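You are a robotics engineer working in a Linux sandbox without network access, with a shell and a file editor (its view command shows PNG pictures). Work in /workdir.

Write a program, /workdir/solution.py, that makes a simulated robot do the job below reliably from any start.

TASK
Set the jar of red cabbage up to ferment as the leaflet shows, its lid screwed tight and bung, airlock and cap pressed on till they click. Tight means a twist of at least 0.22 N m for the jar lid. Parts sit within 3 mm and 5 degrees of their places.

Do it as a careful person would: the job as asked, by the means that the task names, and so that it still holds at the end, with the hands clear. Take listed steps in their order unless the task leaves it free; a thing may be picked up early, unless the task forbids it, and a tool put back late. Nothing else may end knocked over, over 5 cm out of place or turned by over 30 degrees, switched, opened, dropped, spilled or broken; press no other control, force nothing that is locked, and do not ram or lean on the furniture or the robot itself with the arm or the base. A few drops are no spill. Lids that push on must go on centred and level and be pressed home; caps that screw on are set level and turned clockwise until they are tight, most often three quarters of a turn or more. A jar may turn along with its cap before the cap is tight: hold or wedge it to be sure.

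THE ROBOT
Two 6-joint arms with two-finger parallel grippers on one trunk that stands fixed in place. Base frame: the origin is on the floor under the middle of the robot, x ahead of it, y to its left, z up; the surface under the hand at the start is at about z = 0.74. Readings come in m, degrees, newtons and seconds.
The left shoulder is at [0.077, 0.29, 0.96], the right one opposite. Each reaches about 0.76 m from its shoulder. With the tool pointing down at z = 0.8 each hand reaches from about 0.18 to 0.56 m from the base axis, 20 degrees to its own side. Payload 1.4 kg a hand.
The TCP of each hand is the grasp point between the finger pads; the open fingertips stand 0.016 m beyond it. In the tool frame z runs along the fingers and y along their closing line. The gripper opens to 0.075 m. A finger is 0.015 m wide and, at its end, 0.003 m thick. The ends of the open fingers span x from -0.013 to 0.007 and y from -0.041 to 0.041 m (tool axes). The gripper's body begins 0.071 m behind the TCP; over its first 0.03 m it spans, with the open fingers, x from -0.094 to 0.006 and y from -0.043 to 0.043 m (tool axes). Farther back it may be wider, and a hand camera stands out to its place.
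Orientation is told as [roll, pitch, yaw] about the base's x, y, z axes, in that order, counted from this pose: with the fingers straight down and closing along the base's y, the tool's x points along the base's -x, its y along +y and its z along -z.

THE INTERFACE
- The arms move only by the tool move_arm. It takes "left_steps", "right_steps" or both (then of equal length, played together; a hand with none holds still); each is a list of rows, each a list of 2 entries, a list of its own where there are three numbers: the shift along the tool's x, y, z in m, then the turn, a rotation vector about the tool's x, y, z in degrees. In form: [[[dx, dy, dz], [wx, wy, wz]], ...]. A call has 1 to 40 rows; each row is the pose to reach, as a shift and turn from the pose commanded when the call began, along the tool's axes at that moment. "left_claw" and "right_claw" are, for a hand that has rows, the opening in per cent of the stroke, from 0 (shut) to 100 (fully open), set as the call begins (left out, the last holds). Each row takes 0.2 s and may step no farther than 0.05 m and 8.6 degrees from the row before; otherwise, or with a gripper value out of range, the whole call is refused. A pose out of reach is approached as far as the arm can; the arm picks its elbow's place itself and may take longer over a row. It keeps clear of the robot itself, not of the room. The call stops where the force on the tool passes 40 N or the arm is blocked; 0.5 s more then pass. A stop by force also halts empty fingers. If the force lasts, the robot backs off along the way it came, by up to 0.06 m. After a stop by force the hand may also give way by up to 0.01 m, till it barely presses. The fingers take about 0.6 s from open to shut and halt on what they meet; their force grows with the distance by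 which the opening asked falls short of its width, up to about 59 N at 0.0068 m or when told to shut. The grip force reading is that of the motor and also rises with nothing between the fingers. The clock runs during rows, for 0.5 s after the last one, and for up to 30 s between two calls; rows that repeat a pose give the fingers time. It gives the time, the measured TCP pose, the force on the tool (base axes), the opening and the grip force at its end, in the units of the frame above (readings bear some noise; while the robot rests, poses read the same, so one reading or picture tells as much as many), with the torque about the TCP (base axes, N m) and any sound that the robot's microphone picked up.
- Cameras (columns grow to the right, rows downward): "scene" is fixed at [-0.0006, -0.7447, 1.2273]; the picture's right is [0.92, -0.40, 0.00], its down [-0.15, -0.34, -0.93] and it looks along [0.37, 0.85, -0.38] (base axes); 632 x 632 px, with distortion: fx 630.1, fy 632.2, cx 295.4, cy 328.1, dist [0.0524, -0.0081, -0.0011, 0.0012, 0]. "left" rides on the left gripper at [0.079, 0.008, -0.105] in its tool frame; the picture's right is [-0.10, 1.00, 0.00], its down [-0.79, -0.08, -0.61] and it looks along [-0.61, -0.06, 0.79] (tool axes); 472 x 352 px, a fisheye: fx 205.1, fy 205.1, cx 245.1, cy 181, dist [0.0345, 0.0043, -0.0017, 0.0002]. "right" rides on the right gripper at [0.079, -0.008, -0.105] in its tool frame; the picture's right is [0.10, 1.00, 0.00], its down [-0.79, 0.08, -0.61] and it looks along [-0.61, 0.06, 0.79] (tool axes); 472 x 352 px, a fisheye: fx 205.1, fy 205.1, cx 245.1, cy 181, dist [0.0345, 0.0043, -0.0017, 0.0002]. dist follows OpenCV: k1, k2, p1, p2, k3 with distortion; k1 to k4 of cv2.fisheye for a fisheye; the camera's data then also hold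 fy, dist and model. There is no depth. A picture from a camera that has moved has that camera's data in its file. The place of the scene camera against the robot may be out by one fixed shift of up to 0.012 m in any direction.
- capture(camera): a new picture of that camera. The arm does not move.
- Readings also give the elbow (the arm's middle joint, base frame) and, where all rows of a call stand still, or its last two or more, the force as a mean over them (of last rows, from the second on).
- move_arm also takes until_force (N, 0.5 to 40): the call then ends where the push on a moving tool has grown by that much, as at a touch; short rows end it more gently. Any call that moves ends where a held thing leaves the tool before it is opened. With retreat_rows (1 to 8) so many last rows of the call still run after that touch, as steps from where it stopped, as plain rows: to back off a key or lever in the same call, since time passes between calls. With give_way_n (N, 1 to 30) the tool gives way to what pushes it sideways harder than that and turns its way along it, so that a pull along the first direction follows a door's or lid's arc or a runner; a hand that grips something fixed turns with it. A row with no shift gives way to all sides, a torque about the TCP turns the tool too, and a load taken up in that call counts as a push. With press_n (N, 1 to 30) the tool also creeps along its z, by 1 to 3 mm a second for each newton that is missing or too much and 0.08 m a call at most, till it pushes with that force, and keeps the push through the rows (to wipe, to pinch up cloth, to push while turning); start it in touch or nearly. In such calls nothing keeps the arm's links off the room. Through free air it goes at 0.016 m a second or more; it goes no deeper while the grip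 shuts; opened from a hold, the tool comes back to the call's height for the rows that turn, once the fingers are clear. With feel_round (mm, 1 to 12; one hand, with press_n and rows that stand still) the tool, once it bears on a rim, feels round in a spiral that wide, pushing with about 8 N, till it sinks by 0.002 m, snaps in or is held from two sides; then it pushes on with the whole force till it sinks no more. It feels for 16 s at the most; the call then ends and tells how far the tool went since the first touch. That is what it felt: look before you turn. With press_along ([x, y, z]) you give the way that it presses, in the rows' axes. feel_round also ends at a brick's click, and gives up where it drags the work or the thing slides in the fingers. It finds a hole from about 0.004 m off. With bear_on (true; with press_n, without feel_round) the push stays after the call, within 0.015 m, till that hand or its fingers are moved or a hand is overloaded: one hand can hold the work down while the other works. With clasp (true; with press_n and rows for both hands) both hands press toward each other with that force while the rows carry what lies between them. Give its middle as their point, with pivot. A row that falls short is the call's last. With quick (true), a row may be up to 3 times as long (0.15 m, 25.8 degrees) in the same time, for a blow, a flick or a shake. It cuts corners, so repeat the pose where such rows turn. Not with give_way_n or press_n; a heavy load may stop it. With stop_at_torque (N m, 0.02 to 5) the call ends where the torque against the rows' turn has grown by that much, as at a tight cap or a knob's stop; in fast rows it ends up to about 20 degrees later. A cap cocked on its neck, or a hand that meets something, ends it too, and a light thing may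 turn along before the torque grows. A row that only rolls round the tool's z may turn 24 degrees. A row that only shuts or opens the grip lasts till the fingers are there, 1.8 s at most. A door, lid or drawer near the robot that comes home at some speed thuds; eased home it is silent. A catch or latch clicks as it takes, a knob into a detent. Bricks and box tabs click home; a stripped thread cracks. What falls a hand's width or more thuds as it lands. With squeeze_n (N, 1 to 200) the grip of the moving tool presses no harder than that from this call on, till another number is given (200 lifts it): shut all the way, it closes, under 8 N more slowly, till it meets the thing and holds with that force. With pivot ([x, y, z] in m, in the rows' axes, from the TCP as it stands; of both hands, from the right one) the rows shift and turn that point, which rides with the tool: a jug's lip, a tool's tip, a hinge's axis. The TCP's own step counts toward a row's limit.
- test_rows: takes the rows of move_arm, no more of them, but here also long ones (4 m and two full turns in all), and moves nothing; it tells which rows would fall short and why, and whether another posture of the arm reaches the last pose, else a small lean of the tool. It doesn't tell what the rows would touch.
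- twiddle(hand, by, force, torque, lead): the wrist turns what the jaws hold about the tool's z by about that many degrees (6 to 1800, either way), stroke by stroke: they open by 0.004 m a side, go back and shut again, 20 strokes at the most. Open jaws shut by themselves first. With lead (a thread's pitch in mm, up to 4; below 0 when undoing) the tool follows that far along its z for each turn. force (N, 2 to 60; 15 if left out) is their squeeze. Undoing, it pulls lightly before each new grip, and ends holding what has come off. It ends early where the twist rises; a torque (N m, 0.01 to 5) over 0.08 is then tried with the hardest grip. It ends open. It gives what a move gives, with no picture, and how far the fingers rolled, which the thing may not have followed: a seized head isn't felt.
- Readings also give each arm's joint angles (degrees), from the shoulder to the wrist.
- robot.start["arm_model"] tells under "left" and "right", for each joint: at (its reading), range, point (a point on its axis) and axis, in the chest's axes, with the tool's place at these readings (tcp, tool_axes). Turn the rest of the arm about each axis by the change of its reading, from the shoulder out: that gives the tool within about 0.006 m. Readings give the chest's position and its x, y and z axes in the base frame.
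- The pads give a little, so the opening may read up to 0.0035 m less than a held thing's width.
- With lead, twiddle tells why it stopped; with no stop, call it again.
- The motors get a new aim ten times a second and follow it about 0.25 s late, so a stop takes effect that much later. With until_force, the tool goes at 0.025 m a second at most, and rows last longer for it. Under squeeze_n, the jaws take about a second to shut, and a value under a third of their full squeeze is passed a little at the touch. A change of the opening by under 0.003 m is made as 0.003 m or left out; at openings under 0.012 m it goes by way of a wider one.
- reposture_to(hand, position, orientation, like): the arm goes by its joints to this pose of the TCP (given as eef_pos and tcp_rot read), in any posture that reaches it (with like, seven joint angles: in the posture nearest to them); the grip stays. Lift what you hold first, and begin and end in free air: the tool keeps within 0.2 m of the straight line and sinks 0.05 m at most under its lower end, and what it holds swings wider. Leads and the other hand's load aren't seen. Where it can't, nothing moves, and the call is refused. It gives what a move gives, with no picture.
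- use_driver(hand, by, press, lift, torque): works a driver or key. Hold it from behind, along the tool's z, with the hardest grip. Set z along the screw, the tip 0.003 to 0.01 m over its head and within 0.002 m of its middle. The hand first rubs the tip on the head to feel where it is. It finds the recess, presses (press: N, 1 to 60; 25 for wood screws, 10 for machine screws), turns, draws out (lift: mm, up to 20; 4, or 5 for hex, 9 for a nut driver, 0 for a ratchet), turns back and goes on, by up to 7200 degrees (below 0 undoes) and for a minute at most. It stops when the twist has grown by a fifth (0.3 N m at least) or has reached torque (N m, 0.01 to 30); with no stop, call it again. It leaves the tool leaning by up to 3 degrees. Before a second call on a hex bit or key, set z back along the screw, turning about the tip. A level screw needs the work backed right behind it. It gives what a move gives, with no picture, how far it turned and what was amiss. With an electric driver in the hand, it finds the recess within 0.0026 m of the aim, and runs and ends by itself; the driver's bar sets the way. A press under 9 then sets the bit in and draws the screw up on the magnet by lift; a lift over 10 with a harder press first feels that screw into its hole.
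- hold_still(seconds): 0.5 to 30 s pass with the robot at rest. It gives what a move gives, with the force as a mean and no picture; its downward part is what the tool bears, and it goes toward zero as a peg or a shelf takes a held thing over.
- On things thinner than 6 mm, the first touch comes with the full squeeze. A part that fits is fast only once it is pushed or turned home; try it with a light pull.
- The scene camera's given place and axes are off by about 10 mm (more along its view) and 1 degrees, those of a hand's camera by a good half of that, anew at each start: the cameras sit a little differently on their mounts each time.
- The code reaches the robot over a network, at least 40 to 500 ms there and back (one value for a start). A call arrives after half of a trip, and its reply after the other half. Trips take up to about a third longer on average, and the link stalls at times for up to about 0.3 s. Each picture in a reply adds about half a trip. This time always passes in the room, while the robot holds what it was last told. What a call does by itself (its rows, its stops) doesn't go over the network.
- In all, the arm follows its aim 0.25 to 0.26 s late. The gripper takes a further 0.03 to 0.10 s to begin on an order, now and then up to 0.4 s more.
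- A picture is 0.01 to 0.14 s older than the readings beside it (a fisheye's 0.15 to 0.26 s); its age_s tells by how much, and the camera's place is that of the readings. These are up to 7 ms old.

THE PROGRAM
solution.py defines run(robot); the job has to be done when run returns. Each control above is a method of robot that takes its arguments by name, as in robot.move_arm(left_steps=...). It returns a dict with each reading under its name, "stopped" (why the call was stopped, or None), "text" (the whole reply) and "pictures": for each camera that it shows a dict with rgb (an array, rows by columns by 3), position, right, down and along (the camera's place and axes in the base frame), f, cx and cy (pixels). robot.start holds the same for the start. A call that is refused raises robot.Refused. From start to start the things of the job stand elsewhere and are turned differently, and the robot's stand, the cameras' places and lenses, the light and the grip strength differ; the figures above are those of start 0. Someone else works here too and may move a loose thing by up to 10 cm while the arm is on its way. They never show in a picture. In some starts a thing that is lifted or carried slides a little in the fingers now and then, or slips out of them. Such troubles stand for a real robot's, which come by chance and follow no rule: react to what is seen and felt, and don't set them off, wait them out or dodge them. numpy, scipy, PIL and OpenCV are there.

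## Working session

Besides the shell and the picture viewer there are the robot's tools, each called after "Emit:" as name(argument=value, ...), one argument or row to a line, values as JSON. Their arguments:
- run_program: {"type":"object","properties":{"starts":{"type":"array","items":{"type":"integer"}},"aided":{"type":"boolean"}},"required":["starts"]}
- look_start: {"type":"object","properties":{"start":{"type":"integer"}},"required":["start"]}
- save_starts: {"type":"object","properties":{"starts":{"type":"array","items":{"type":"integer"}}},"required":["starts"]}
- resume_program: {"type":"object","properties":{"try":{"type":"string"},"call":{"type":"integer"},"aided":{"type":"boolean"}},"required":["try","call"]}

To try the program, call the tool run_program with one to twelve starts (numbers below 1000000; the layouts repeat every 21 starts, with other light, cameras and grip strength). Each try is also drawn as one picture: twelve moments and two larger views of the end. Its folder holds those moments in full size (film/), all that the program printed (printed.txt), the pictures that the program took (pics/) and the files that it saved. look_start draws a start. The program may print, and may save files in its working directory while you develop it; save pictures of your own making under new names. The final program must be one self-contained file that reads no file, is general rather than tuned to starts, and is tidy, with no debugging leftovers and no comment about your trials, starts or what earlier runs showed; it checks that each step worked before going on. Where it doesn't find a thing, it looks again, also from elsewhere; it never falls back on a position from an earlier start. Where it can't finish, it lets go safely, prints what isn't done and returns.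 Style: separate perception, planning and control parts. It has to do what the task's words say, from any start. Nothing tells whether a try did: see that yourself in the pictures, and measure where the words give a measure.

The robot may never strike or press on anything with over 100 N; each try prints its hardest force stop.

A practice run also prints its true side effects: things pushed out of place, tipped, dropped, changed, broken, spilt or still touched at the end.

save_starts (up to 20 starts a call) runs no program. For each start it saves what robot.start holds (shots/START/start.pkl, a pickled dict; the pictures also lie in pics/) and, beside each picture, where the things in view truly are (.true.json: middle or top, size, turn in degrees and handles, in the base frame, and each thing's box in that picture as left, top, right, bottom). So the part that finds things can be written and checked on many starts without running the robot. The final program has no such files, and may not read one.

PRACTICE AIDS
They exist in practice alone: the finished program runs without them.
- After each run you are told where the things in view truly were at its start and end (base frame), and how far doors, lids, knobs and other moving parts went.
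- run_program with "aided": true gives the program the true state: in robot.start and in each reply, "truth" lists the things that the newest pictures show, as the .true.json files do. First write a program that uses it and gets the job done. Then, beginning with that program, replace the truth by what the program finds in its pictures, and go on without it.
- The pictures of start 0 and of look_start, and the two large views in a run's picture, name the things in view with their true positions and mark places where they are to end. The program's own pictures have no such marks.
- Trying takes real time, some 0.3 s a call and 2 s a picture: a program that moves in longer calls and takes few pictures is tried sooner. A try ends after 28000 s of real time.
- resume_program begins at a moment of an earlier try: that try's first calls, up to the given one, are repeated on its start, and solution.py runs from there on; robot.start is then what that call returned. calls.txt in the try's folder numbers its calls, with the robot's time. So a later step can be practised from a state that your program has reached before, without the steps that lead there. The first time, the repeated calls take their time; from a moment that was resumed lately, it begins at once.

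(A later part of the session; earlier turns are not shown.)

```bash
cd /workdir; sed -n 1,330p src/50_task.py
```

```text
# =============================================================================
# The task
# =============================================================================

# Poses to survey the table from, for the left arm: bearing and distance from its base, height, twist, tilt.
SURVEY_POSES = np.array([(-35, 0.22, 1.03, -30, 0), (-25, 0.30, 1.04, 0, 10), (-10, 0.40, 1.05, 35, 25),
                         (10, 0.28, 1.03, -40, 8), (30, 0.22, 1.03, 0, 5), (60, 0.30, 1.03, -30, 7),
                         (75, 0.28, 1.02, 10, 5)])
# What is added to them from one search to the next, so that each looks from elsewhere.
SURVEY_CHANGES = np.array([(0, 0, 0, 0, 0), (-8, 0.04, 0.01, 15, 8), (12, 0.06, 0.02, -20, 15),
                           (-12, 0.0, -0.03, -25, 5)])

# What each part goes onto, and heights of its bottom over the table: where it first meets that,
# where it has surely gone in, where the hand must be able to take it, and where it ends.
Fit = namedtuple("Fit", "base entry inside lowest rest")
FITS = {
    "grid": Fit("jar", 0.150, 0.140, 0.100, 0.100),
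    "weight 1": Fit("grid", 0.146, 0.136, 0.134, 0.104),
    "weight 2": Fit("grid", 0.146, 0.136, 0.134, 0.120),
    "lid": Fit("jar", 0.150, 0.1465, 0.1385, 0.1385),
    "bung": Fit("lid", 0.1715, 0.1685, 0.157, 0.157),
    "airlock": Fit("bung", 0.187, 0.181, 0.165, 0.165),
    "float": Fit("airlock", 0.245, 0.235, 0.230, 0.198),
    "cap": Fit("airlock", 0.245, 0.241, 0.232, 0.232),
}
PUSH_FITS, TIGHT_AT_ENTRY = ("bung", "airlock", "cap"), ("bung", "airlock")
STANDOFF = 0.022
# Where a part is aimed, ahead of and beside the middle of its base, one try after another till it goes in.
# Most are short of it, since the soft wrist lets a part slide ahead once it touches.
AIMS = MM * np.array([(-0.3, 0, 0), (-1.6, 0, 0), (-0.8, 1.7, 0), (-0.8, -1.7, 0), (1.4, 0, 0), (-3, 0, 0),
                      (0.9, 2, 0), (0.9, -2, 0)])
# The cameras make a held part seem a little farther ahead than it is.
SEEMING_LEAD = MM * np.array([0.4, 0, 0])
ATTEMPTS = 7
TUG_FORCE, HARDEST_PUSH = 3, 32
THREAD_PITCH, THREAD_TURN = 0.004, 720 * DEG
CLOSING_TORQUE, TIGHT_TORQUE = 0.12, 0.37
LID_LIFT = 0.008


def survey_joints(side, bearing, distance, height, twist, tilt):
    bearing, twist = MIRROR[side] * bearing * DEG, MIRROR[side] * twist * DEG
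    place = np.r_[ARM_BASE[side][:2] + distance * np.array([np.cos(bearing), np.sin(bearing)]), height]
    return solve_joints(side, pose(hand_rotation(bearing + twist, tilt * DEG), place))


def is_gripped(kind, width):
    return 0.75 * GRIPS[kind].width - 2 * MM < width < GRIPS[kind].width + 3 * MM


class Job:
    def __init__(self, robot):
        self.world = World()
        self.rig = Rig(robot, self.world)
        self.first = self.rig.moment_of({side: robot.start["pictures"][side] for side in SIDES})
        self.stack, self.fastened, self.lost, self.searched = ["jar"], set(), set(), set()
        self.cameras, self.searches, self.handicaps = SIDES, 0, Counter()

    # ---- looking

    def scan(self):
        """Pictures of the table from several poses of each free hand."""
        rig, moments = self.rig, []
        free = [side for side in SIDES if self.world.held_by(side) is None]
        for side in free[::-1][:len(free) - 1]:
            rig.park(side)
        for side in free:
            for values in SURVEY_POSES + SURVEY_CHANGES[self.searches % len(SURVEY_CHANGES)]:
                q = survey_joints(side, *values)
                if joint_room(q) > 0 and rig.room(side).clearance(q)[0] > 0.02:
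                    rig.travel(side, q, STROKE)
                    moments.append(rig.capture(side))
            rig.park(side)
        self.searches += 1
        return moments

    def survey(self):
        rig, world = self.rig, self.world
        moments = [self.first] + self.scan()
        for side in SIDES:
            views = [moment.views[side] for moment in moments if side in moment.views]
            world.mounts[side] = calibrate_mount(views, rig.width(side), rig.given_mounts[side])
        build_map(world, moments)
        self.locate(moments)

    def loose_things(self):
        """The things that should be standing or lying on the table."""
        taken = self.stack[1:] + [self.world.held_by(side) for side in SIDES]
        return [name for name in ("jar",) + PARTS if name not in taken]

    def inspect(self, name):
        """Pictures of a thing on the table from close by and from several sides."""
        rig, thing, moments = self.rig, self.world.things[name], []
        for heading in np.array([-70, 0, 70]) * DEG:
            if plan := plan_close_view(self.world, middle_of(thing.kind, thing.pose), heading):
                side, hand = plan
                with suppress(Trouble):
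                    rig.park(other_side(side))
                    rig.go(side, hand, STROKE)
                    moments.append(rig.capture(side))
                    self.world.aim_views(moments[-1])
        return moments

    def relocate(self, name, moments):
        """Put a loose thing where the pictures show it, if they do; returns whether they did."""
        world = self.world
        T = find_on_table(world, name, [view for moment in moments for view in moment.views.values()])
        if T is not None and name == "jar" and name in world.things:
            world.slide(self.stack, 10 * MM, (T - world.things[name].pose)[:3, 3] * [1, 1, 0])
        elif T is not None:
            world.put(name, T, spread_on_table(T, 10))
        return T is not None

    def locate(self, moments):
        """Find the loose things that are lost, or that these pictures don't show where they were thought to be.

        A part that may have fallen is looked at closely; if it touches another thing, it may be propped up on that.
        """
        world = self.world
        for name in self.loose_things():
            fallen = name in self.lost and name != "jar"
            if fallen or sum(moment.shows(name) for moment in moments) < 2:
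                if self.relocate(name, moments) and (fallen or name in TOPPLING):
                    moments = moments + self.inspect(name)
                    self.relocate(name, moments)
                    thing = world.things[name]
                    if elbow_room(world, name, middle_of(thing.kind, thing.pose)[:2]) < 0:
                        world.loosen(name, spread(0, 10, 12), height_of(thing.kind) / 2)
        world.observe(moments)
        self.lost = {name for name in self.loose_things() if not any(moment.shows(name) for moment in moments)}

    def find(self, name):
        """Search the table if anything has been lost from sight; this part and the jar have to turn up."""
        needed = {name, "jar"}
        if self.lost & needed or self.lost - self.searched:
            moments = self.scan()
            self.searched |= self.lost
            self.world.observe(moments)
            self.locate(moments)
        if self.lost & needed:
            raise Trouble(f"the {min(self.lost & needed)} can't be found")

    def seek_fallen(self, name):
        """Look on the table for a part that has been left on the jar and doesn't show there."""
        moments = self.scan()
        self.world.observe(moments)
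        if self.relocate(name, moments):
            self.stack.remove(name)
            self.lost.add(name)
            self.world.set_looks(name, self.world.things[name].kind)
            raise Trouble(f"the {name} has fallen off the jar")

    def look(self, *cameras):
        """Take pictures and refine the estimates, allowing for a slide of what the hands hold."""
        world = self.world
        moment = self.rig.capture(*(cameras or self.cameras))
        for side, view in moment.views.items():
            if name := world.held_by(side):
                world.follow_slide(name, view, GRIPS[world.things[name].kind].height)
        world.observe([moment])
        self.lost.update(name for name in self.loose_things()[1:] if moment.misses(name))
        return moment

    def sight(self, name, deviation, *cameras, share=0.45):
        """Look, and make sure that a thing is about where it was thought to be."""
        group = self.stack if name in self.stack else [name]
        self.world.slide(group, deviation)
        moment = self.look(*cameras)
        name = group[0]
        self.lost.discard(name)
        if any(moment.shows(member, share) for member in group):
            return
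        doubtful = name not in self.searched and (name != "jar" or moment.misses(name))
        if doubtful or self.world.has_moved(name, moment):
            self.lost.add(name)
            raise Trouble(f"the {name} isn't where it was")

    def post_observer(self, side, name):
        """Have the other hand's camera watch a part's place from the side, if it can."""
        rig, other, fit = self.rig, other_side(side), FITS[name]
        rig.opening[other] = STROKE
        below = 0 if name in PARTS[4:] else fit.entry
        view = plan_view(rig.room(other), self.seat(name, fit.entry)[:3, 3], rig.heading(side), below)
        self.cameras = (side,)
        if view is not None:
            with suppress(Unreachable):
                rig.go(other, view, STROKE)
                self.cameras = SIDES

    # ---- picking up

    def seat(self, name, height, base=None):
        """Pose of a part at this height over the middle of what it goes onto, or of another base."""
        base = self.world.things[base or FITS[name].base]
        return standing(carry(base.pose, UP * height_of(base.kind)), TABLE_Z + height)

    def lifts(self, name):
        fit = FITS[name]
        return np.linspace(0, fit.entry + STANDOFF - fit.lowest, 3)

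    def close_in(self, name, side, hand, opening):
        """Bring a hand down to its pose at a thing, by sight."""
        rig, thing = self.rig, self.world.things[name]
        hold = inverse(thing.pose) @ hand
        lift = UP * pick_lift(thing.kind, thing.pose)
        rig.park(other_side(side))
        rig.go(side, shifted(hand, lift), opening)
        self.sight(name, 4 * MM, side, share=0.7 if name in SLENDER else 0.45)
        if joint_room(self.world.joints_for(side, thing.pose @ hold)) < -2 * DEG:
            raise Unreachable(side, f"the {name} is harder to reach than it seemed")
        rig.line(side, shifted(thing.pose @ hold, lift / 3))
        self.sight(name, 0.0, side, share=0.3)
        self.searched.discard(name)
        rig.settle(side, thing.pose @ hold, 1.2 * MM)

    def grasp(self, name, side, hand):
        thing = self.world.things[name]
        grip = GRIPS[thing.kind]
        self.close_in(name, side, hand, open_width(thing.kind, thing.pose))
        if not is_gripped(thing.kind, self.rig.shut(side, grip.squeeze)):
            raise Trouble(f"the fingers missed the {name}")
        if name in self.stack:
            self.stack.remove(name)
        else:
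            thing.resting = thing.pose
        self.world.grip(name, side, self.rig.q, grip.height)

    def tug(self, name):
        """Pull a thing over the table to where it can be gripped."""
        rig, world, thing = self.rig, self.world, self.world.things[name]
        plan = plan_tug(world, name)
        if plan is None:
            raise Trouble(f"the {name} is out of reach")
        side, hand, opening, twist = plan
        self.close_in(name, side, hand, opening)
        hand, force = rig.tool(side), np.zeros(3)
        if opening:
            rig.shut(side, TUG_FORCE)
        else:
            hand, force = shifted(hand, -HOOK_GAP * UP), -TUG_FORCE * UP
        path = [nudged(hand, share * twist) for share in np.r_[np.zeros(4), np.linspace(0, 1, 20)]]
        rig.lead(side, [rig.loaded_joints(side, T, FINGERTIP, force) for T in path])
        rig.open(side, opening)
        world.put(name, path[-1] @ inverse(hand) @ thing.pose, spread_on_table(thing.pose, 10))
        rig.lead(side, rig.way_to(side, world.joints_for(side, shifted(path[-1], 0.04 * UP))))
        self.sight(name, 0.0, side)

    def take(self, name):
        """Get a part into a hand in such a way that it can be fitted."""
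        for _ in range(4):
            thing = self.world.things[name]
            plan = plan_pick(self.world, name, self.seat(name, FITS[name].lowest), self.lifts(name), self.handicaps)
            if plan is None:
                self.tug(name)
                continue
            lift = pick_lift(thing.kind, thing.pose)
            self.grasp(name, plan.side, plan.hand)
            self.withdraw(plan.side, lift)
            self.look(plan.side)
            if plan.relay is None:
                return
            self.put_down(name, plan.relay)
        raise Trouble(f"the {name} can't be gripped in a useful way")

    # ---- carrying and putting down

    def hand_for(self, name, seat):
        """Tool pose near the present one at which a held thing is on the seat."""
        now = self.rig.pose_of(name)
        return pose(swing(now[:3, 2], seat[:3, 2]) @ now[:3, :3], seat[:3, 3]) @ inverse(self.world.things[name].pose)

    def hover(self, name, seat, lifts):
        """The easiest tool pose that has a held thing over a seat by the last of the lifts; None if there is none."""
        thing = self.world.things[name]
        hand = plan_place(self.rig.room(thing.holder, laden=False), thing.pose, seat, lifts)
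        return None if hand is None else shifted(hand, UP * lifts[-1])

    def release(self, name, deviations, rest=None):
        thing = self.world.things[name]
        side = thing.holder
        self.world.let_go(name, self.rig.q, deviations, rest)
        self.rig.open(side, GRIPS[thing.kind].width + 2 * RELEASE_PLAY)

    def withdraw(self, side, height=0.04):
        self.rig.line(side, shifted(self.rig.tool(side), UP * height))

    def put_down(self, name, *wishes):
        """Put a held thing on the table: at a pose wished for, else where it was, else at any free place.

        A part that is laid on its side may tip as the fingers open, and so is looked at closely.
        """
        rig, thing = self.rig, self.world.things[name]
        side = thing.holder
        for spot in chain(wishes, [thing.resting], relay_spots(self.world, name, thing.resting)):
            gap = rig.room(side).solid_gaps(load_spheres(thing.kind, spot)[:, :3]).min()
            if gap > 2 * MM and (hand := self.hover(name, spot, (0.004, 0.04))) is not None:
                break
        else:
            raise Trouble(f"there is no place for the {name}")
        rig.go(side, hand)
        self.look(side)
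        rig.line(side, self.hand_for(name, shifted(spot, 5 * MM * UP)))
        rig.line(side, self.hand_for(name, shifted(spot, -1 * MM * UP)))
        self.release(name, spread_on_table(spot, 3), spot)
        self.withdraw(side, pick_lift(thing.kind, spot))
        if name in TOPPLING and is_lying(spot):
            moments = self.inspect(name)
            self.relocate(name, moments)
            self.world.observe(moments)
        else:
            self.sight(name, 0.0, side)

    def over_seat(self, name):
        """Tool pose that has a held part over its place. If it is held too badly for that, it is put down."""
        hand = self.hover(name, self.seat(name, FITS[name].lowest), self.lifts(name))
        if hand is None:
            side = self.world.things[name].holder
            self.put_down(name)
            raise Unreachable(side, f"the {name} can't be fitted as it was held")
        return hand

    def bring(self, name):
        """Carry a part over the jar, stopping short of it to see that it is still there."""
        rig, side = self.rig, self.world.things[name].holder
        hand = self.over_seat(name)
        short = shifted(hand, 0.04 * UP - 0.07 * outward(side, hand))
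        rig.go(side, short if np.isfinite(rig.room(side).strain(short)) else hand)
        self.sight("jar", 4 * MM, side)
        rig.go(side, self.over_seat(name))
        self.post_observer(side, name)
```

```bash
cd /workdir; sed -n 331,600p src/50_task.py
```

```text
        self.sight("jar", 2 * MM)

    # ---- fitting

    def offset(self, name, base=None):
        """Where the bottom of a part is: sideways from its place, and over the table."""
        return self.rig.pose_of(name)[:3, 3] - self.seat(name, 0, base)[:3, 3]

    def line_up(self, name, height, base, aim):
        """Hold a part upright at this height and off the middle of a base by aim, correcting by sight."""
        rig, thing = self.rig, self.world.things[name]
        for tolerance in np.linspace(0.7, 1.1, 5):
            goal = shifted(self.seat(name, height, base), aim)
            rig.settle(thing.holder, self.hand_for(name, goal), point=thing.pose[:3, 3])
            if thing.kind == "weight" and height < FITS[name].entry:
                self.world.slide(self.stack[1:], 1.5 * MM)
            self.look()
            tilt = angle_between(rig.pose_of(name)[:3, 2], UP)
            if length((self.offset(name, base) - aim)[:2]) < tolerance * MM and tilt < 1.2 * tolerance * DEG:
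                break

    def is_in(self, name):
        """Look whether a held part has gone into its place all round."""
        self.look()
        offset, tilt = self.offset(name), angle_between(self.rig.pose_of(name)[:3, 2], UP)
        high_side = offset[2] + SHAPES[self.world.things[name].kind][0][0] * max(tilt - 3 * DEG, 0)
        return length(offset[:2]) < 6 * MM and high_side < (FITS[name].entry + FITS[name].inside) / 2 + 0.3 * MM

    def enter(self, name):
        """Line a held part up over its place and lower it till it has gone in."""
        rig, fit, thing = self.rig, FITS[name], self.world.things[name]
        rig.sounds = ""
        for aim in AIMS @ rot_z(rig.heading(thing.holder)).T:
            self.line_up(name, fit.entry + 4.5 * MM, fit.base, aim)
            goal = shifted(self.seat(name, fit.inside - 1.5 * MM), aim)
            rig.line(thing.holder, self.hand_for(name, goal), step=3 * MM)
            if self.is_in(name):
                return
            if name in TIGHT_AT_ENTRY:
                rig.press(thing.holder, thing.pose[:3, 3], 3, self.offset(name)[2] - fit.inside + 1 * MM)
                if self.is_in(name):
                    return
            self.withdraw(thing.holder, 6 * MM)
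            self.world.loosen_in_hand(name, GRIPS[thing.kind].height, 0.7)
        self.withdraw(thing.holder)
        self.put_down(name)
        raise Trouble(f"the {name} doesn't go in")

    def lower(self, name):
        """Take a part that has gone in as far down as the fingers have room, and centre it there.

        A weight is centred in the jar, and so draws the grid there by its stem. As its hole has some play,
        the second weight is held a little to the far side of wherever the first has come to lie.
        """
        rig, world, fit = self.rig, self.world, FITS[name]
        thing = world.things[name]
        base = "jar" if thing.kind == "weight" else fit.base
        aim = rot_z(rig.heading(thing.holder)) @ SEEMING_LEAD
        if name == "weight 2":
            aim[:2] -= np.clip(0.5 * self.offset("weight 1", base)[:2], -0.7 * MM, 0.7 * MM)
        room = rig.room(thing.holder, laden=False)
        room.opening = GRIPS[thing.kind].width + 2 * RELEASE_PLAY
        heights = np.arange(max(self.offset(name)[2], fit.rest + 2 * MM), fit.rest + 1.5 * MM, -1 * MM)
        hands = np.array([self.hand_for(name, self.seat(name, height)) for height in heights])
        q = world.joints_for(thing.holder, hands)
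        free = ((room.clearance(q) > 2 * MM) & (joint_room(q) > 0)) | (heights > fit.lowest - 1.5 * MM)
        lowest = np.cumprod(free).sum() - 1
        rig.line(thing.holder, hands[lowest], step=6 * MM)
        self.line_up(name, heights[lowest], base, aim)

    def leave(self, name, height):
        """Let go of a part that stays on the jar at this height, and take the hand away."""
        world, fit = self.world, FITS[name]
        side = world.things[name].holder
        self.release(name, spread(1, 1, 1))
        world.attach(name, fit.base, height, spread(0.5, 1, 0.5))
        self.stack.append(name)
        self.withdraw(side, max(0.04, fit.entry - fit.lowest))

    def press_home(self, name):
        """Press a held part down till it clicks or the arm can do no more, and let go of it."""
        rig, thing, rest = self.rig, self.world.things[name], FITS[name].rest
        rig.shut(thing.holder, 40)
        force = rig.press(thing.holder, thing.pose[:3, 3], HARDEST_PUSH, self.offset(name)[2] - rest + 5 * MM)
        if not rig.snapped() and not self.is_in(name):
            raise Trouble(f"the {name} has slipped off its seat")
        if rig.snapped() or force >= HARDEST_PUSH:
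            self.fastened.add(name)
        self.leave(name, rest if name in self.fastened else max(self.offset(name)[2], rest))

    def press_again(self, name):
        plan = plan_press(self.world, name)
        if plan is None:
            raise Trouble(f"the {name} can't be gripped again")
        self.grasp(name, plan.side, plan.hand)
        self.rig.sounds = ""
        self.press_home(name)
        self.post_observer(plan.side, name)
        if name not in self.fastened:
            raise Trouble(f"the {name} didn't click")

    # ---- the lid

    def on_knob(self, heading, tilt, rise=0.0):
        lid = self.world.things["lid"].pose
        return standing(lid[:2, 3], lid[2, 3] + rise) @ hand_on("lid", heading, tilt)

    def turn_lid(self, stroke, torques):
        """One clockwise stroke, which adds its readings to torques. Returns whether the lid is tight.

        Once the twist rises, the hand bears down on the jar so that this doesn't turn along.
        """
        rig, (side, tilt, first, last) = self.rig, stroke
        heading, twist = first, 0.0

        def rise(heading):
            return THREAD_PITCH * (heading - first) / (2 * np.pi)

        while heading > last + 1 * DEG and twist < TIGHT_TORQUE:
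            closing = twist > CLOSING_TORQUE
            sweep = min(heading - last, (15 if not closing else 3 if twist < 0.3 else 2) * DEG)
            path = [rig.loaded_joints(side, self.on_knob(a, tilt, rise(a)), GRASP_POINT, -UP * (12 if closing else 3))
                    for a in np.linspace(heading, heading - sweep, 4)]
            rig.lead(side, rig.way_to(side, path[0]) + path[1:])
            heading -= sweep
            torques.append(rig.reply[side + "_ft_torque"][2])
            twist = min(torques[-1] - np.median(torques), np.inf if closing else TIGHT_TORQUE - 0.01)
        tight = twist >= TIGHT_TORQUE
        unloaded = self.on_knob(heading + 3 * DEG * tight, tilt, rise(heading))
        rig.lead(side, rig.way_to(side, self.world.joints_for(side, unloaded)))
        rig.open(side, KNOB_OPENING)
        self.world.slide(["lid"], 0.0, UP * rise(heading))
        return tight

    def screw_lid(self):
        rig, world = self.rig, self.world
        stroke = plan_stroke(world, self.seat("lid", FITS["lid"].rest))
        if stroke is None:
            raise Trouble("no hand can turn the lid")
        side, tilt, first, last = stroke
        rig.park(other_side(side))
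        rig.go(side, self.on_knob(first, tilt, 0.03), KNOB_OPENING)
        self.sight("lid", 4 * MM, side)
        rig.line(side, self.on_knob(first, tilt, LID_LIFT))
        torques = [0.0] * 3
        for _ in range(int(1.4 * THREAD_TURN / (first - last)) + 2):
            world.loosen("lid", spread(0.1, 1.5, 0.1))
            self.sight("lid", 2 * MM, side)
            rig.settle(side, self.on_knob(first, tilt), 1.2 * MM)
            if not is_gripped("lid", rig.shut(side, GRIPS["lid"].squeeze)):
                raise Trouble("the fingers missed the lid's knob")
            if self.turn_lid(stroke, torques):
                self.fastened.add("lid")
                self.withdraw(side)
                return self.post_observer(side, "lid")
            self.withdraw(side, LID_LIFT)
            headings = np.linspace(last, first, int((first - last) / (6 * DEG)) + 2)
            rig.follow(side, world.joints_for(side, self.on_knob(headings, tilt, LID_LIFT)))
        raise Trouble("the lid doesn't get tight")

    # ---- the steps

    def check(self, name):
        """Make sure by eye that a part sits on the jar, low enough and level."""
        world, fit = self.world, FITS[name]
        if name == "float":
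            world.set_looks(name, "sunk float")
        world.slide(self.stack, 2 * MM)
        if fit.base == "grid":
            world.slide(self.stack[1:], 2 * MM)
        world.attach(name, fit.base, fit.rest, spread(0.5 if name in self.fastened else 1.5, 3, 2))
        seen = self.look().shows(name)
        high, tilt = self.offset(name)[2] - fit.rest, angle_between(world.things[name].pose[:3, 2], UP)
        if seen and (high > 3 * MM or tilt > 5 * DEG):
            self.fastened.discard(name)
            raise Trouble(f"the {name} sits {high / MM:.0f} mm high and {tilt / DEG:.0f} degrees askew")
        if not seen and name not in self.fastened:
            self.seek_fallen(name)
        world.attach(name, fit.base, fit.rest, spread(0.3 if name in self.fastened else 1.0, 0.5, 0.3))
        if name in ("weight 2", "float"):
            for hidden in ("grid", "weight 1", "weight 2", name):
                world.set_looks(hidden)

    def fit(self, name):
        """Do what is left to do for one part."""
        self.find(name)
        if name in self.stack and name not in self.fastened and not self.look().shows(name):
            self.seek_fallen(name)
        if name not in self.stack:
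            if self.world.things[name].holder is None:
                self.take(name)
            self.bring(name)
            self.enter(name)
            if name in PUSH_FITS:
                self.press_home(name)
            elif name == "lid":
                self.leave(name, FITS[name].inside)
            else:
                self.lower(name)
                self.leave(name, FITS[name].rest)
        if name == "lid" and name not in self.fastened:
            self.screw_lid()
        if name in PUSH_FITS and name not in self.fastened:
            self.press_again(name)
        self.check(name)

    def note_slip(self, name):
        """A part has left the fingers: right over its place it has probably dropped in, elsewhere it is lost."""
        if length(self.offset(name)[:2]) < 5 * MM:
            self.leave(name, FITS[name].inside)
        else:
            self.world.let_go(name, self.rig.q, spread(1, 1, 1), standing((0, 0)))
            self.lost.add(name)

    def recover(self):
        """Get both hands into free air, and note what they have lost."""
        rig, world = self.rig, self.world
        for side in SIDES:
            with suppress(Trouble):
                rig.relax(side)
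                name = world.held_by(side)
                if name and not is_gripped(world.things[name].kind, rig.width(side)):
                    self.note_slip(name)
                if world.held_by(side) is None and rig.opening[side] == 0:
                    rig.open(side, min(rig.width(side) + 0.016, STROKE))
                if rig.room(side).clearance(rig.q[side])[0] < 0.03:
                    self.withdraw(side, 0.05)

    def complete(self, name):
        self.searched, self.handicaps = set(), Counter()
        for _ in range(ATTEMPTS):
            try:
                return self.fit(name)
            except Trouble as trouble:
                print(f"Fitting the {name}: {trouble}.")
                if isinstance(trouble, Unreachable):
                    self.handicaps[trouble.side] += 0.7
                self.recover()
        raise Trouble(f"the {name} could not be fitted")

    def finish(self):
        """Put down what the hands still hold and take them away from the work."""
        for side in SIDES * 3:
            try:
                if name := self.world.held_by(side):
                    self.put_down(name)
                self.rig.park(side)
            except Trouble:
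                self.recover()


def run(robot):
    job, left = Job(robot), list(PARTS)
    try:
        job.survey()
        while left:
            job.complete(left[0])
            left.pop(0)
    except Exception as trouble:
        print(f"Giving up ({trouble}). Not fitted: {', '.join(left)}.")
    job.finish()
```

```bash
cd /workdir; cat dev/t_top.py | head -80; cat dev/build.py; ls runs | tail -8; ls shots | head -80 | tr '\n' ' '
```

```text
import os,sys,time;sys.path.insert(0,'/workdir/dev')
from t_plan import *
rng=np.random.default_rng(int(sys.argv[1]))
for st in map(int,sys.argv[2:]):
    w=true_world(st);out=[];t0=time.time()
    w.table_borders=ConvexHull([t.pose[:2,3] for t in w.things.values()]).equations
    for n in PARTS:
        f=FITS[n];J=w.things['jar'].pose
        if n in os.environ.get('N','bung float cap'):
            T0=w.things[n].pose
            for k in eval(os.environ.get("K","range(4)")):
                for _ in range(50):
                    pl=T0[:2,3]+rng.uniform(0,1)*(J[:2,3]-T0[:2,3])+rng.uniform(-.06,.06,2)
                    if elbow_room(w,n,pl)>0: break
                yaw=rng.uniform(-np.pi,np.pi)
                w.things[n].pose=lying(n,pl,yaw,BUNG_LEAN*(k==2 and n=='bung')) if k<3 else pose(rot_x(np.pi),np.r_[pl,TABLE_Z+height_of(n)])
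                s='%s%s:'%(n[0],'U' if k>=3 else '%.0f'%(yaw/DEG))
                for _ in range(5):
                    p=plan_pick(w,n,shifted(J,UP*f.lowest),np.linspace(0,f.entry+STANDOFF-f.lowest,3),Counter())
                    if p is None:
                        d=plan_tug(w,n)
                        if d is None: s+='NONE';break
                        s+='T';w.things[n].pose=nudged(d.hand,d.twist)@inverse(d.hand)@w.things[n].pose;continue
                    s+='%s%.0f'%(p.side[0],angle_between(p.hand[:3,2],-w.things[n].pose[:3,2])/DEG)
                    if p.relay is None: break
                    ok=plan_place(Room(w,p.side,GRIPS[n].width+.006,moved={n:None}),inverse(p.hand)@w.things[n].pose,p.relay,(0.004,0.04)) is not None
                    s+='R' if ok else 'R!';w.things[n].pose=lying(n,middle_of(n,p.relay),heading_of(p.relay[:2,2]))
                else: s+='LOOP'
                out.append(s)
        w.things[n].pose=shifted(J,UP*f.rest)
    print(st,' '.join(out),'%.0fs'%(time.time()-t0),flush=True)
import glob,sys
def source(): return ''.join(open(f).read() for f in sorted(glob.glob('/workdir/src/*.py'))).rstrip()+'\n'
if __name__=='__main__':
    s=source()
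    open('/workdir/dev/sol.py','w').write(s)
    if len(sys.argv)>1 and sys.argv[1]=='final': open('/workdir/solution.py','w').write(s)
    elif len(sys.argv)>1: open('/workdir/solution.py','w').write(s+'\n\n'+open('/workdir/dev/harness.py').read()+''.join(open(f).read() for f in sys.argv[2:]))
041_start540
041_start562
041_start584
041_start606
041_start628
041_start650
041_start673
041_start698
0 1 10 11 12 13 14 15 16 17 18 19 2 20 21 22 23 24 25 26 27 28 29 3 30 31 32 33 34 35 36 37 38 39 4 5 6 7 8 9 
```

```bash
cd /workdir; cat src/25_world.py
```

```text
# An arm's errors: joint offsets, give under its own weight, shift of its base, nudge of its tool.
ARM_ERROR_MEAN = np.r_[np.zeros(6), np.array([0.04, 0.1, 0.4, 0.8]) * DEG, np.zeros(9)]
ARM_ERROR_SPREAD = np.r_[np.array([0.6, 1, 2, 3, 1, 2.5]) * DEG, np.array([0.06, 0.3, 0.5, 0.7]) * DEG,
                         np.array([15, 2.5, 5]) * MM, [0.7 * MM] * 3, [0.3 * DEG] * 3]
PLAY_SPREAD = np.repeat([1.0 * MM, 0.6 * DEG], 3)
IN_HAND_SPREAD = np.r_[np.array([1, 0.3, 1]) * MM, np.array([0.4, 1.5, 0.4]) * DEG]
ALONG_PADS = np.array([1, 0, 1, 0, 1, 0])
DEPTH_SPREAD = 2.5 * MM
SLIDES, SLIDE_TURNS = np.arange(-9, 10) * MM, np.arange(-14, 15, 2) * DEG
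EDGE_SLACK = {"cabbage": 0.5, "airlock": 0.4, "sunk float": 0.4, "grid": 0.25, "jar": 0.25}
SHAPE_SLACK, HELD_GIVE = 0.1 * MM, 1.0
FOUND_SHARE = {"cabbage": 0.25, "airlock": 0.3, "sunk float": 0.3}


def spread(across, height, tilt_degrees, yaw_degrees=0.01):
    """Standard deviations of a pose, from millimetres and degrees."""
    return np.r_[np.array([across, across, height]) * MM,
                 np.array([tilt_degrees, tilt_degrees, yaw_degrees]) * DEG]


def spread_on_table(T, across):
    """Standard deviations of the pose T of a thing that rests on the table; lying, it may be turned."""
    return spread(across, 0.3, 0.3, 1.5 * across if is_lying(T) else 0.01)


class Thing:
    """A thing of the job. Its pose is in the base frame, or in the tool of the hand that holds it.

    looks names the outlines by which it is measured in pictures; resting is where it was picked from.
    """

    def __init__(self, kind, T):
        self.kind, self.pose, self.resting, self.holder = kind, T, T, None
        self.looks = {"jar": ("cabbage", "jar"), "stand": ()}.get(kind, (kind,))


class Moment:
    """Pictures taken while both arms stood still at the joint readings q."""

    def __init__(self, q, views):
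        self.q, self.views = q, views
        self.counts = {}

    def shares(self, name):
        """For each outline of a thing: its kind, how many of its points were in sight and how many were found."""
        return [(kind, *counts) for (_, other, kind), counts in self.counts.items() if other == name]

    def shows(self, name, share=0.45):
        """Whether some picture shows this share of a thing's outline; less is asked of what is seen through glass."""
        return any(found >= max(15, FOUND_SHARE.get(kind, share) * expected)
                   for kind, expected, found in self.shares(name))

    def misses(self, name):
        """Whether the pictures should have shown a thing well, and don't."""
        expected, found = np.sum([(0, 0)] + [share[1:] for share in self.shares(name)], 0)
        return expected > 60 and found < 0.1 * expected


class World:
    """Estimates of the things' poses and of the robot's own errors, with one joint covariance."""

    def __init__(self):
        self.errors = {side: ARM_ERROR_MEAN.copy() for side in SIDES}
        self.play = {side: np.zeros(6) for side in SIDES}
        self.mounts, self.things, self.slots = {}, {}, {}
        self.covariance = np.zeros((0, 0))
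        self.leaflet, self.table_borders = None, None
        for side in SIDES:
            self._reset_slot(side, ARM_ERROR_SPREAD)

    def _reset_slot(self, name, deviations):
        if name not in self.slots:
            self.slots[name] = np.arange(len(deviations)) + len(self.covariance)
            self.covariance = np.pad(self.covariance, (0, len(deviations)))
        slot = self.slots[name]
        self.covariance[slot, :] = self.covariance[:, slot] = 0
        self.covariance[slot, slot] = deviations ** 2

    def put(self, name, T, deviations, holder=None):
        """Forget what was known about a thing's pose and start from T."""
        thing = self.things.setdefault(name, Thing(name.split()[0], T))
        thing.pose, thing.holder = T, holder
        self._reset_slot(name, deviations)

    def loosen(self, name, deviations, height=0.0):
        """Allow for a shift of a thing and a turn about the point of its axis at this height."""
        lever = np.eye(6)
        lever[:3, 3:] = skew(height * self.things[name].pose[:3, 2])
        self.covariance[np.ix_(self.slots[name], self.slots[name])] += lever * deviations ** 2 @ lever.T

    def loosen_in_hand(self, name, height, amount):
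        """Allow for a held thing having slid along the pads by some amount; across them it hardly moves."""
        self.loosen(name, IN_HAND_SPREAD * (0.3 + amount * ALONG_PADS), height)

    def grip(self, name, side, q, height):
        """A thing is now in a hand, whose pads have centred it and set it square."""
        T = inverse(self.tool(side, q[side])) @ self.things[name].pose
        held_point = carry(T, UP * height) * [1, 0, 1]
        R = swing(T[:3, 2], T[:3, 2] * [1, 0, 1]) @ T[:3, :3]
        self.put(name, pose(R, held_point - height * R[:, 2]), np.full(6, 1e-4), side)
        self.loosen(name, IN_HAND_SPREAD, height)
        slot = self.slots[name][:3]
        self.covariance[np.ix_(slot, slot)] += np.outer(*[DEPTH_SPREAD * self.sight_line(side)] * 2)

    def let_go(self, name, q, deviations, rest=None):
        """A thing has left the hand; rest is the pose whose height and turn it has settled in."""
        T = self.pose_of(name, q)
        self.put(name, T if rest is None else pose(rest[:3, :3], np.r_[T[:2, 3], rest[2, 3]]), deviations)

    def attach(self, name, base, height, deviations):
        """A thing now stands on the axis of another one, at this height over the table."""
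        self.put(name, standing(self.things[base].pose[:2, 3], TABLE_Z + height), deviations)
        own, other = self.slots[name][:2], self.slots[base][:2]
        self.covariance[own, :] += self.covariance[other, :]
        self.covariance[:, own] += self.covariance[:, other]

    def slide(self, names, deviation, shift=0.0):
        """Some things have moved together, by shift give or take a sideways deviation."""
        for name in names:
            self.things[name].pose = shifted(self.things[name].pose, shift)
        for axis in (0, 1):
            slots = [self.slots[name][axis] for name in names]
            self.covariance[np.ix_(slots, slots)] += deviation ** 2

    def set_looks(self, name, *looks):
        self.things[name].looks = looks

    def held_by(self, side):
        return next((name for name, thing in self.things.items() if thing.holder == side), None)

    def joint_errors(self, side, q):
        errors = self.errors[side]
        return errors[:6] + np.r_[0, errors[6:10], 0] * gravity_torques(side, q)

    def tool(self, side, q):
        """True pose of the tool when the joints read q."""
        errors = self.errors[side]
        T = forward(side, q + self.joint_errors(side, q)) @ nudged(np.eye(4), errors[13:])
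        return nudged(shifted(T, errors[10:13]), self.play[side])

    def joints_for(self, side, T):
        """Joint readings at which the tool is truly at T."""
        errors = self.errors[side]
        T = shifted(nudged(T, -self.play[side]), -errors[10:13]) @ inverse(nudged(np.eye(4), errors[13:]))
        q = true_q = solve_joints(side, T)
        for _ in range(3):
            q = true_q - self.joint_errors(side, q)
        straight = true_q[..., 2:3] < STRAIGHT_ELBOW - 5 * DEG
        return np.where(straight, true_q, q)

    def pose_of(self, name, q):
        thing = self.things[name]
        return thing.pose if thing.holder is None else self.tool(thing.holder, q[thing.holder]) @ thing.pose

    def aim_views(self, moment):
        """Give each picture of a moment the pose that the present estimates say it has."""
        for camera, view in moment.views.items():
            view.pose = self.tool(camera, moment.q[camera]) @ self.mounts[camera]

    def absorb(self, moments, measure, reaches, keep=True):
        """Fit the estimates to what measure(moment, camera, poses, reach) finds in the pictures.

        measure returns {name: function of the thing's pose in the camera giving normal equations}.
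        The pictures are measured anew for each reach. With keep false the covariance stays as it was.
        """
        size = len(self.covariance)
        prior = np.zeros((size + 12 * len(moments),) * 2)
        scale = np.sqrt(np.diag(self.covariance))
        prior[:size, :size] = np.linalg.inv(self.covariance / np.outer(scale, scale)) / np.outer(scale, scale)
        prior[size:, size:] = np.diag(np.tile(PLAY_SPREAD, 2 * len(moments)) ** -2.0)
        before = (dict(self.errors), {name: thing.pose for name, thing in self.things.items()})
        plays = size + np.arange(12 * len(moments)).reshape(-1, 2, 6)
        x = np.zeros(len(prior))
        for reach in reaches:
            slopes = [{side: self._tool_slopes(side, m.q[side]) for side in SIDES} for m in moments]
            terms = {}
            for _ in range(3):
                H, g = prior.copy(), prior @ x
                for i, moment in enumerate(moments):
                    self.play = dict(zip(SIDES, x[plays[i]]))
                    self.aim_views(moment)
                    tools = {side: self.tool(side, moment.q[side]) for side in SIDES}
                    poses = {name: thing.pose if thing.holder is None else tools[thing.holder] @ thing.pose
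                             for name, thing in self.things.items()}
                    for camera, view in moment.views.items():
                        local = {name: inverse(view.pose) @ T for name, T in poses.items()}
                        if (i, camera) not in terms:
                            terms[i, camera] = measure(moment, camera, local, reach)
                        for name, equations in terms[i, camera].items():
                            A = self._pose_slopes(name, poses[name], camera, view, tools, slopes[i], plays[i], len(x))
                            information, pull = equations(local[name])
                            H += A.T @ information @ A
                            g += A.T @ pull
                x = x - np.linalg.solve(H, g)
                self._apply(before, x)
        for i, moment in enumerate(moments):
            self.play = dict(zip(SIDES, x[plays[i]]))
            self.aim_views(moment)
        if keep:
            scale = np.sqrt(np.diag(H))
            self.covariance = (np.linalg.inv(H / np.outer(scale, scale)) / np.outer(scale, scale))[:size, :size]

    def _apply(self, before, x):
        errors, poses = before
        self.errors = {side: errors[side] + x[self.slots[side]] for side in SIDES}
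        for name, thing in self.things.items():
            thing.pose = nudged(poses[name], x[self.slots[name]])

    def _tool_slopes(self, side, q):
        """How the true tool pose is nudged by each of the arm's errors."""
        tool, joints = forward(side, q + self.errors[side][:6]), jacobian(side, q + self.errors[side][:6])
        give = (joints * gravity_torques(side, q))[:, 1:5]
        return np.c_[joints, give, np.eye(6)[:, :3], np.kron(np.eye(2), tool[:3, :3])]

    def _pose_slopes(self, name, T, camera, view, tools, slopes, plays, size):
        """How a thing's pose in a camera is nudged by each unknown."""
        def lever(origin):
            return np.block([[np.eye(3), -skew(T[:3, 3] - origin)], [np.zeros((3, 3)), np.eye(3)]])

        A = np.zeros((6, size))
        holder = self.things[name].holder
        A[:, self.slots[name]] = np.kron(np.eye(2), tools[holder][:3, :3] if holder else np.eye(3))
        for side, sign in ((holder, 1), (camera, -1)):
            if side is not None:
                A[:, self.slots[side]] += sign * lever(tools[side][:3, 3]) @ slopes[side]
                A[:, plays[SIDES.index(side)]] += sign * lever(tools[side][:3, 3])
        return np.kron(np.eye(2), view.pose[:3, :3].T) @ A

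    def observe(self, moments, reaches=(12, 6, 3, 2)):
        """Refine everything from the outlines in the pictures; each moment keeps what it showed."""
        def measure(moment, camera, local, reach):
            view, terms = moment.views[camera], {}
            for name, T in local.items():
                thing, sightings = self.things[name], []
                own_reach, give = (min(reach, 3), HELD_GIVE) if thing.holder == camera else (reach, 0.0)
                for kind in thing.looks:
                    search = EdgeSearch(view, kind, T, own_reach, self._screens(name, kind, local), own_reach <= 3)
                    expected, found = moment.counts[camera, name, kind] = search.counts
                    edges = search.edges()
                    if len(edges.points) >= 10 and (found > 0.2 * expected or thing.holder):
                        sightings.append((kind, edges))
                if sightings:
                    terms[name] = outline_equations(view, sightings, own_reach, give)
            return terms

        self.absorb(moments, measure, reaches)

    def follow_slide(self, name, view, height):
        """Find how a held thing has slid and turned about the point of its axis at this height, if at all.

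        A slide along the camera's line of sight hardly shows, so that is only allowed for.
        """
        thing = self.things[name]
        back, sight = inverse(self.mounts[thing.holder]), self.sight_line(thing.holder)
        aside, depth, turn = (values.ravel() for values in np.meshgrid(SLIDES, SLIDES[::3], SLIDE_TURNS))
        extents = np.hypot(aside, 0.04 * turn)
        shifts, turns = np.outer(aside, np.cross(sight, [0, 1, 0])), np.outer(turn, [0, 1, 0])
        slid = 0.0
        for _ in range(3):
            twists = np.c_[shifts + np.cross(height * thing.pose[:3, 2], turns), turns]
            search = EdgeSearch(view, thing.kind, back @ thing.pose, 18, by_contrast=True)
            slopes = edge_slopes(view, search.expected, back @ thing.pose) @ np.kron(np.eye(2), back[:3, :3])
            support = search.support(twists @ slopes.T + np.outer(depth, slopes[:, :3] @ sight))
            best = np.argmax(support - 0.1 * (extents > 0.1 * MM) - 0.012 * np.hypot(extents, depth) / MM)
            if extents[best] < 0.1 * MM:
                break
            thing.pose, slid = nudged(thing.pose, twists[best]), slid + extents[best]
        self.loosen_in_hand(name, height, min(slid / MM, 3))

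    def sight_line(self, side):
        """The direction, in the tool, in which a hand's camera sees what the fingers hold."""
        return unit(self.mounts[side][:3, 3] * [-1, 0, -1])

    def has_moved(self, name, moment):
        """Whether a picture bears out some other place of a thing on the table far better than the present one."""
        view = next(iter(moment.views.values()))
        local = {other: inverse(view.pose) @ self.pose_of(other, moment.q) for other in self.things}

        def support(x, y):
            local[name] = inverse(view.pose) @ shifted(self.things[name].pose, (x, y, 0))
            return sum(EdgeSearch(view, kind, local[name], 5, self._screens(name, kind, local)).counts[1]
                       for kind in self.things[name].looks)

        steps = np.arange(-0.1, 0.101, 0.01)
        return max(support(x, y) for x in steps for y in steps) > 1.6 * support(0, 0) + 10

    def _screens(self, name, kind, local):
        """Shapes and poses of the things that may hide a thing from the camera, and from how far behind it.

        One of the same colour hides its outline from behind as well.
        """
        middle = middle_of(kind, local[name])
        for other, T in local.items():
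            other_kind = blob_kind(other)
            if (other == name and kind != "jar") or (kind == "sunk float" and other == "airlock"):
                continue
            centre = middle_of(other_kind, T)
            if angle_between(centre, middle) < 0.08 / length(centre) + 0.08 / length(middle):
                yield SHAPES[other_kind], T, -2 * MM
                if other != name and COLOURS[self.things[other].kind][0] == COLOURS[kind][0]:
                    yield np.add(SHAPES[self.things[other].kind], np.array([2, -2, 2]) * MM), T, 1.0


def outline_equations(view, sightings, reach, give):
    def equations(T):
        shape_slack = SHAPE_SLACK * view.focal[0] / length(T[:3, 3])
        parts = [edge_information(view, edges, T, reach / 2.5, np.hypot(EDGE_SLACK.get(kind, 0.15), shape_slack), give)
                 for kind, edges in sightings]
        return sum(part[0] for part in parts), sum(part[1] for part in parts)
    return equations


def blob_equations(view, name, pixel, tolerance):
    """Normal equations that draw the middle of a thing to a pixel."""
    kind = blob_kind(name)
    edges = Edges(np.tile(UP * blob_height(kind), (2, 1)), np.tile(pixel, (2, 1)), np.eye(2))
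    return lambda T: edge_information(view, edges, T, tolerance)


def blob_kind(name):
    return "cabbage" if name == "jar" else name.split()[0]
```

```bash
cd /workdir; cat dev/t_plan.py; cat /tmp/ed.py; grep -n -i "didn't get" -B12 -A6 runs/041_start650/trace.txt | head -120
```

```text
import sys,time,pickle
sys.path.insert(0,'/workdir/dev')
from sol import *
from lay import truth
from t_survey import NM
np.set_printoptions(precision=2,suppress=True,linewidth=190)
def true_world(st):
    w=World();k=0
    for t in truth(st):
        n=NM[t['name']]
        if n=='weight': k+=1;n='weight %d'%k
        if n=='leaflet':
            continue
        w.put(n,lying('airlock',np.array(t['centre']),t['yaw']*DEG) if n=='airlock' else standing(t['centre']),spread(1,1,1))
    w.free_table=(MAP_X>0.15)&(MAP_X<0.8)
    return w
H={'grid':.10,'weight 1':.103,'weight 2':.119,'lid':.14,'bung':.161,'airlock':.169,'float':.20,'cap':.236}
LF={'grid':(0,.02,.065),'weight 1':(.033,.06),'weight 2':(.017,.045),'lid':(0,.03),'bung':(0,.03),'airlock':(0,.04),'float':(0.02,.065),'cap':(0,.03)}
if __name__=='__main__':
  for st in (list(map(int,sys.argv[1:])) or range(21)):
    w=true_world(st);t0=time.time();out=[]
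    if 'jar' not in w.things: print(st,'no jar');continue
    for n in PARTS:
        if n not in w.things: out.append(n+' ?');continue
        f=FITS[n];seat=shifted(w.things['jar'].pose,UP*f.rest)
        p=plan_pick(w,n,shifted(w.things['jar'].pose,UP*f.lowest),np.linspace(0,f.entry+STANDOFF-f.lowest,3))
        if p is None:
            d=plan_tug(w,n);out.append(n[:3]+' DRAG '+str(d and (d.twist,d.side,round(angle_between(d.hand[:3,2],-UP)/DEG),round(np.arcsin(d.hand[2,1])/DEG))))
            if d:
                w.things[n].pose=nudged(d.hand,d.twist)@inverse(d.hand)@w.things[n].pose;p=plan_pick(w,n,shifted(w.things['jar'].pose,UP*f.lowest),np.linspace(0,f.entry+STANDOFF-f.lowest,3))
        if p is None: out.append('NONE')
        else:
            tilt=angle_between(p.hand[:3,2],-w.things[n].pose[:3,2])/DEG
            out.append('%s %s%.0f%s'%(n[:3],p.side[0],tilt,('' if p.relay is None else ' RELAY')+(' roll%.0f'%(np.arcsin(p.hand[2,1])/DEG) if abs(p.hand[2,1])>0.1 else '')))
        w.things[n].pose=seat
    print(st,'|'.join(out),'%.1fs'%(time.time()-t0),flush=True)
def sub(f,a,b,c=1):
    p='/workdir/src/'+f;s=open(p).read();assert s.count(a)==c,(f,a,s.count(a));open(p,'w').write(s.replace(a,b))
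91-#68 capture right
92-   seen l.cab:91/180 l.jar:0/81 l.grid:239/256 l.float:18/20 l.cap:64/64 l.airlock:67/83 r.cab:106/164 r.jar:50/86 r.grid:161/220 r.w1:69/69 r.w2:55/55 r.lid:32/74 r.bung:39/39 r.float:38/38 r.airlock:54/62
93-   check grid true[  1.   0. 123.] tilt0 est[  0.    0.2 123.4] tilt0.3 err[-1.   0.2  0.4] [('grid', np.int64(256), np.int64(239)), ('grid', np.int64(220), np.int64(161))]
94-===== grid true[  1.   0. 123.] tilt0 est[  0.    0.  122.9] tilt0.0 err[-1.   0.  -0.1]
95-== checkpoint grid 68
96-===== weight 1
97--- grasp weight 1 right
98-#69 t124 move l n24 d[ 384.7  258.5 -255.8]  -> p[ 224.8  496.4 1062. ] F[0.6 0.8 0.7] M[0.02, 0.01, 0.04] w17.0 g0  
99-#70 t128 move r n16 d[  4.2 194.4 204.3] {'right_claw': 93.33} -> p[212.2  97.  816.2] F[-0.6 -0.5  0.8] M[-0.01, -0.01, 0.0] w70.0 g0  
100-#71 capture right
101-   seen r.w1:167/167 r.w2:100/101 r.lid:59/67 r.bung:80/87
102-#72 t129 move r n6 d[21.4  5.2 29.8]  -> p[211.   97.8 811. ] F[0.7 0.7 1.3] M[-0.05, 0.01, -0.03] w70.0 g0  
103:!! Fitting the weight 1: the right arm didn't get where it should.
104--- recover
105-#73 t130 move l n3 d[-0.5  0.1 -0.6]  -> p[ 224.7  496.3 1062. ] F[0.4 0.1 0.3] M[0.0, -0.02, 0.03] w17.0 g0  
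106-#74 t132 move r n3 d[-0.  0. -0.]  -> p[210.9  97.7 811. ] F[ 0.1 -0.1  0.6] M[-0.02, -0.04, -0.06] w70.0 g0  
107-#75 t134 move r n7 d[-39.   -0.4 -30.9]  -> p[209.9  97.1 859.8] F[ 0.1  0.  -0.7] M[0.02, -0.01, 0.01] w70.0 g0  
108--- grasp weight 1 left
109-#76 t141 move r n30 d[ 168.6  253.7 -546.9]  -> p[ 227.3 -496.7 1061.5] F[-0.1  0.  -0.8] M[-0.03, 0.02, -0.04] w70.0 g0  
--
154-#105 capture right
155-   seen l.cab:65/83 l.grid:120/169 l.w1:149/160 l.float:40/41 l.cap:71/71 r.cab:101/145 r.jar:51/86 r.grid:108/182 r.w1:52/54 r.w2:54/55 r.lid:32/74 r.bung:39/39 r.float:39/39 r.airlock:54/63
156-   check weight 1 true[ -1.   0. 112.] tilt0 est[ -1.   -0.5 112.2] tilt0.6 err[ 0.  -0.5  0.2] [('weight', np.int64(160), np.int64(149)), ('weight', np.int64(54), np.int64(52))]
157-===== weight 1 true[ -1.   0. 112.] tilt0 est[ -0.1  -0.2 111.9] tilt0.0 err[ 0.9 -0.2 -0.1]
158-== checkpoint weight1 105
159-===== weight 2
160--- grasp weight 2 right
161-#106 t195 move l n25 d[ 192.   257.2 -426.3]  -> p[ 226.8  494.6 1059.8] F[-0.4 -0.3 -0.9] M[-0.01, -0.01, 0.0] w59.8 g0  
162-#107 t200 move r n23 d[-63.6 289.6 258.6] {'right_claw': 93.33} -> p[201.1 231.7 816.9] F[-1.8 -2.9  1. ] M[-0.02, -0.04, 0.01] w70.0 g0  
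163-#108 capture right
164-   seen r.w2:162/162 r.lid:97/143
165-#109 t201 move r n6 d[18.2  5.2 33.8]  -> p[199.2 231.5 813.6] F[0.4 1.  0.6] M[-0.02, 0.01, 0.02] w70.0 g0  
166:!! Fitting the weight 2: the right arm didn't get where it should.
167--- recover
168-#110 t203 move l n3 d[-0.3 -1.2  0.5]  -> p[ 226.7  494.7 1059.8] F[ 0.2 -0.1 -0.3] M[0.02, 0.03, 0.01] w59.8 g0  
169-#111 t204 move r n3 d[0.3 0.6 0.2]  -> p[198.5 230.1 811.9] F[ 1.3  1.9 -0.1] M[0.02, -0.01, 0.01] w70.0 g0  
170-#112 t205 move r n7 d[-36.9  -1.1 -31.9]  -> p[198.5 230.1 811.9] F[1.  0.9 0. ] M[-0.01, -0.03, 0.03] w70.0 g0  
171--- grasp weight 2 left
172-#113 t212 move r n23 d[ 139.5  161.3 -551.7]  -> p[ 542.2 -185.8 1053.1] F[ 0.1 -0.6 -0.6] M[0.01, -0.06, 0.06] w70.0 g0  
```

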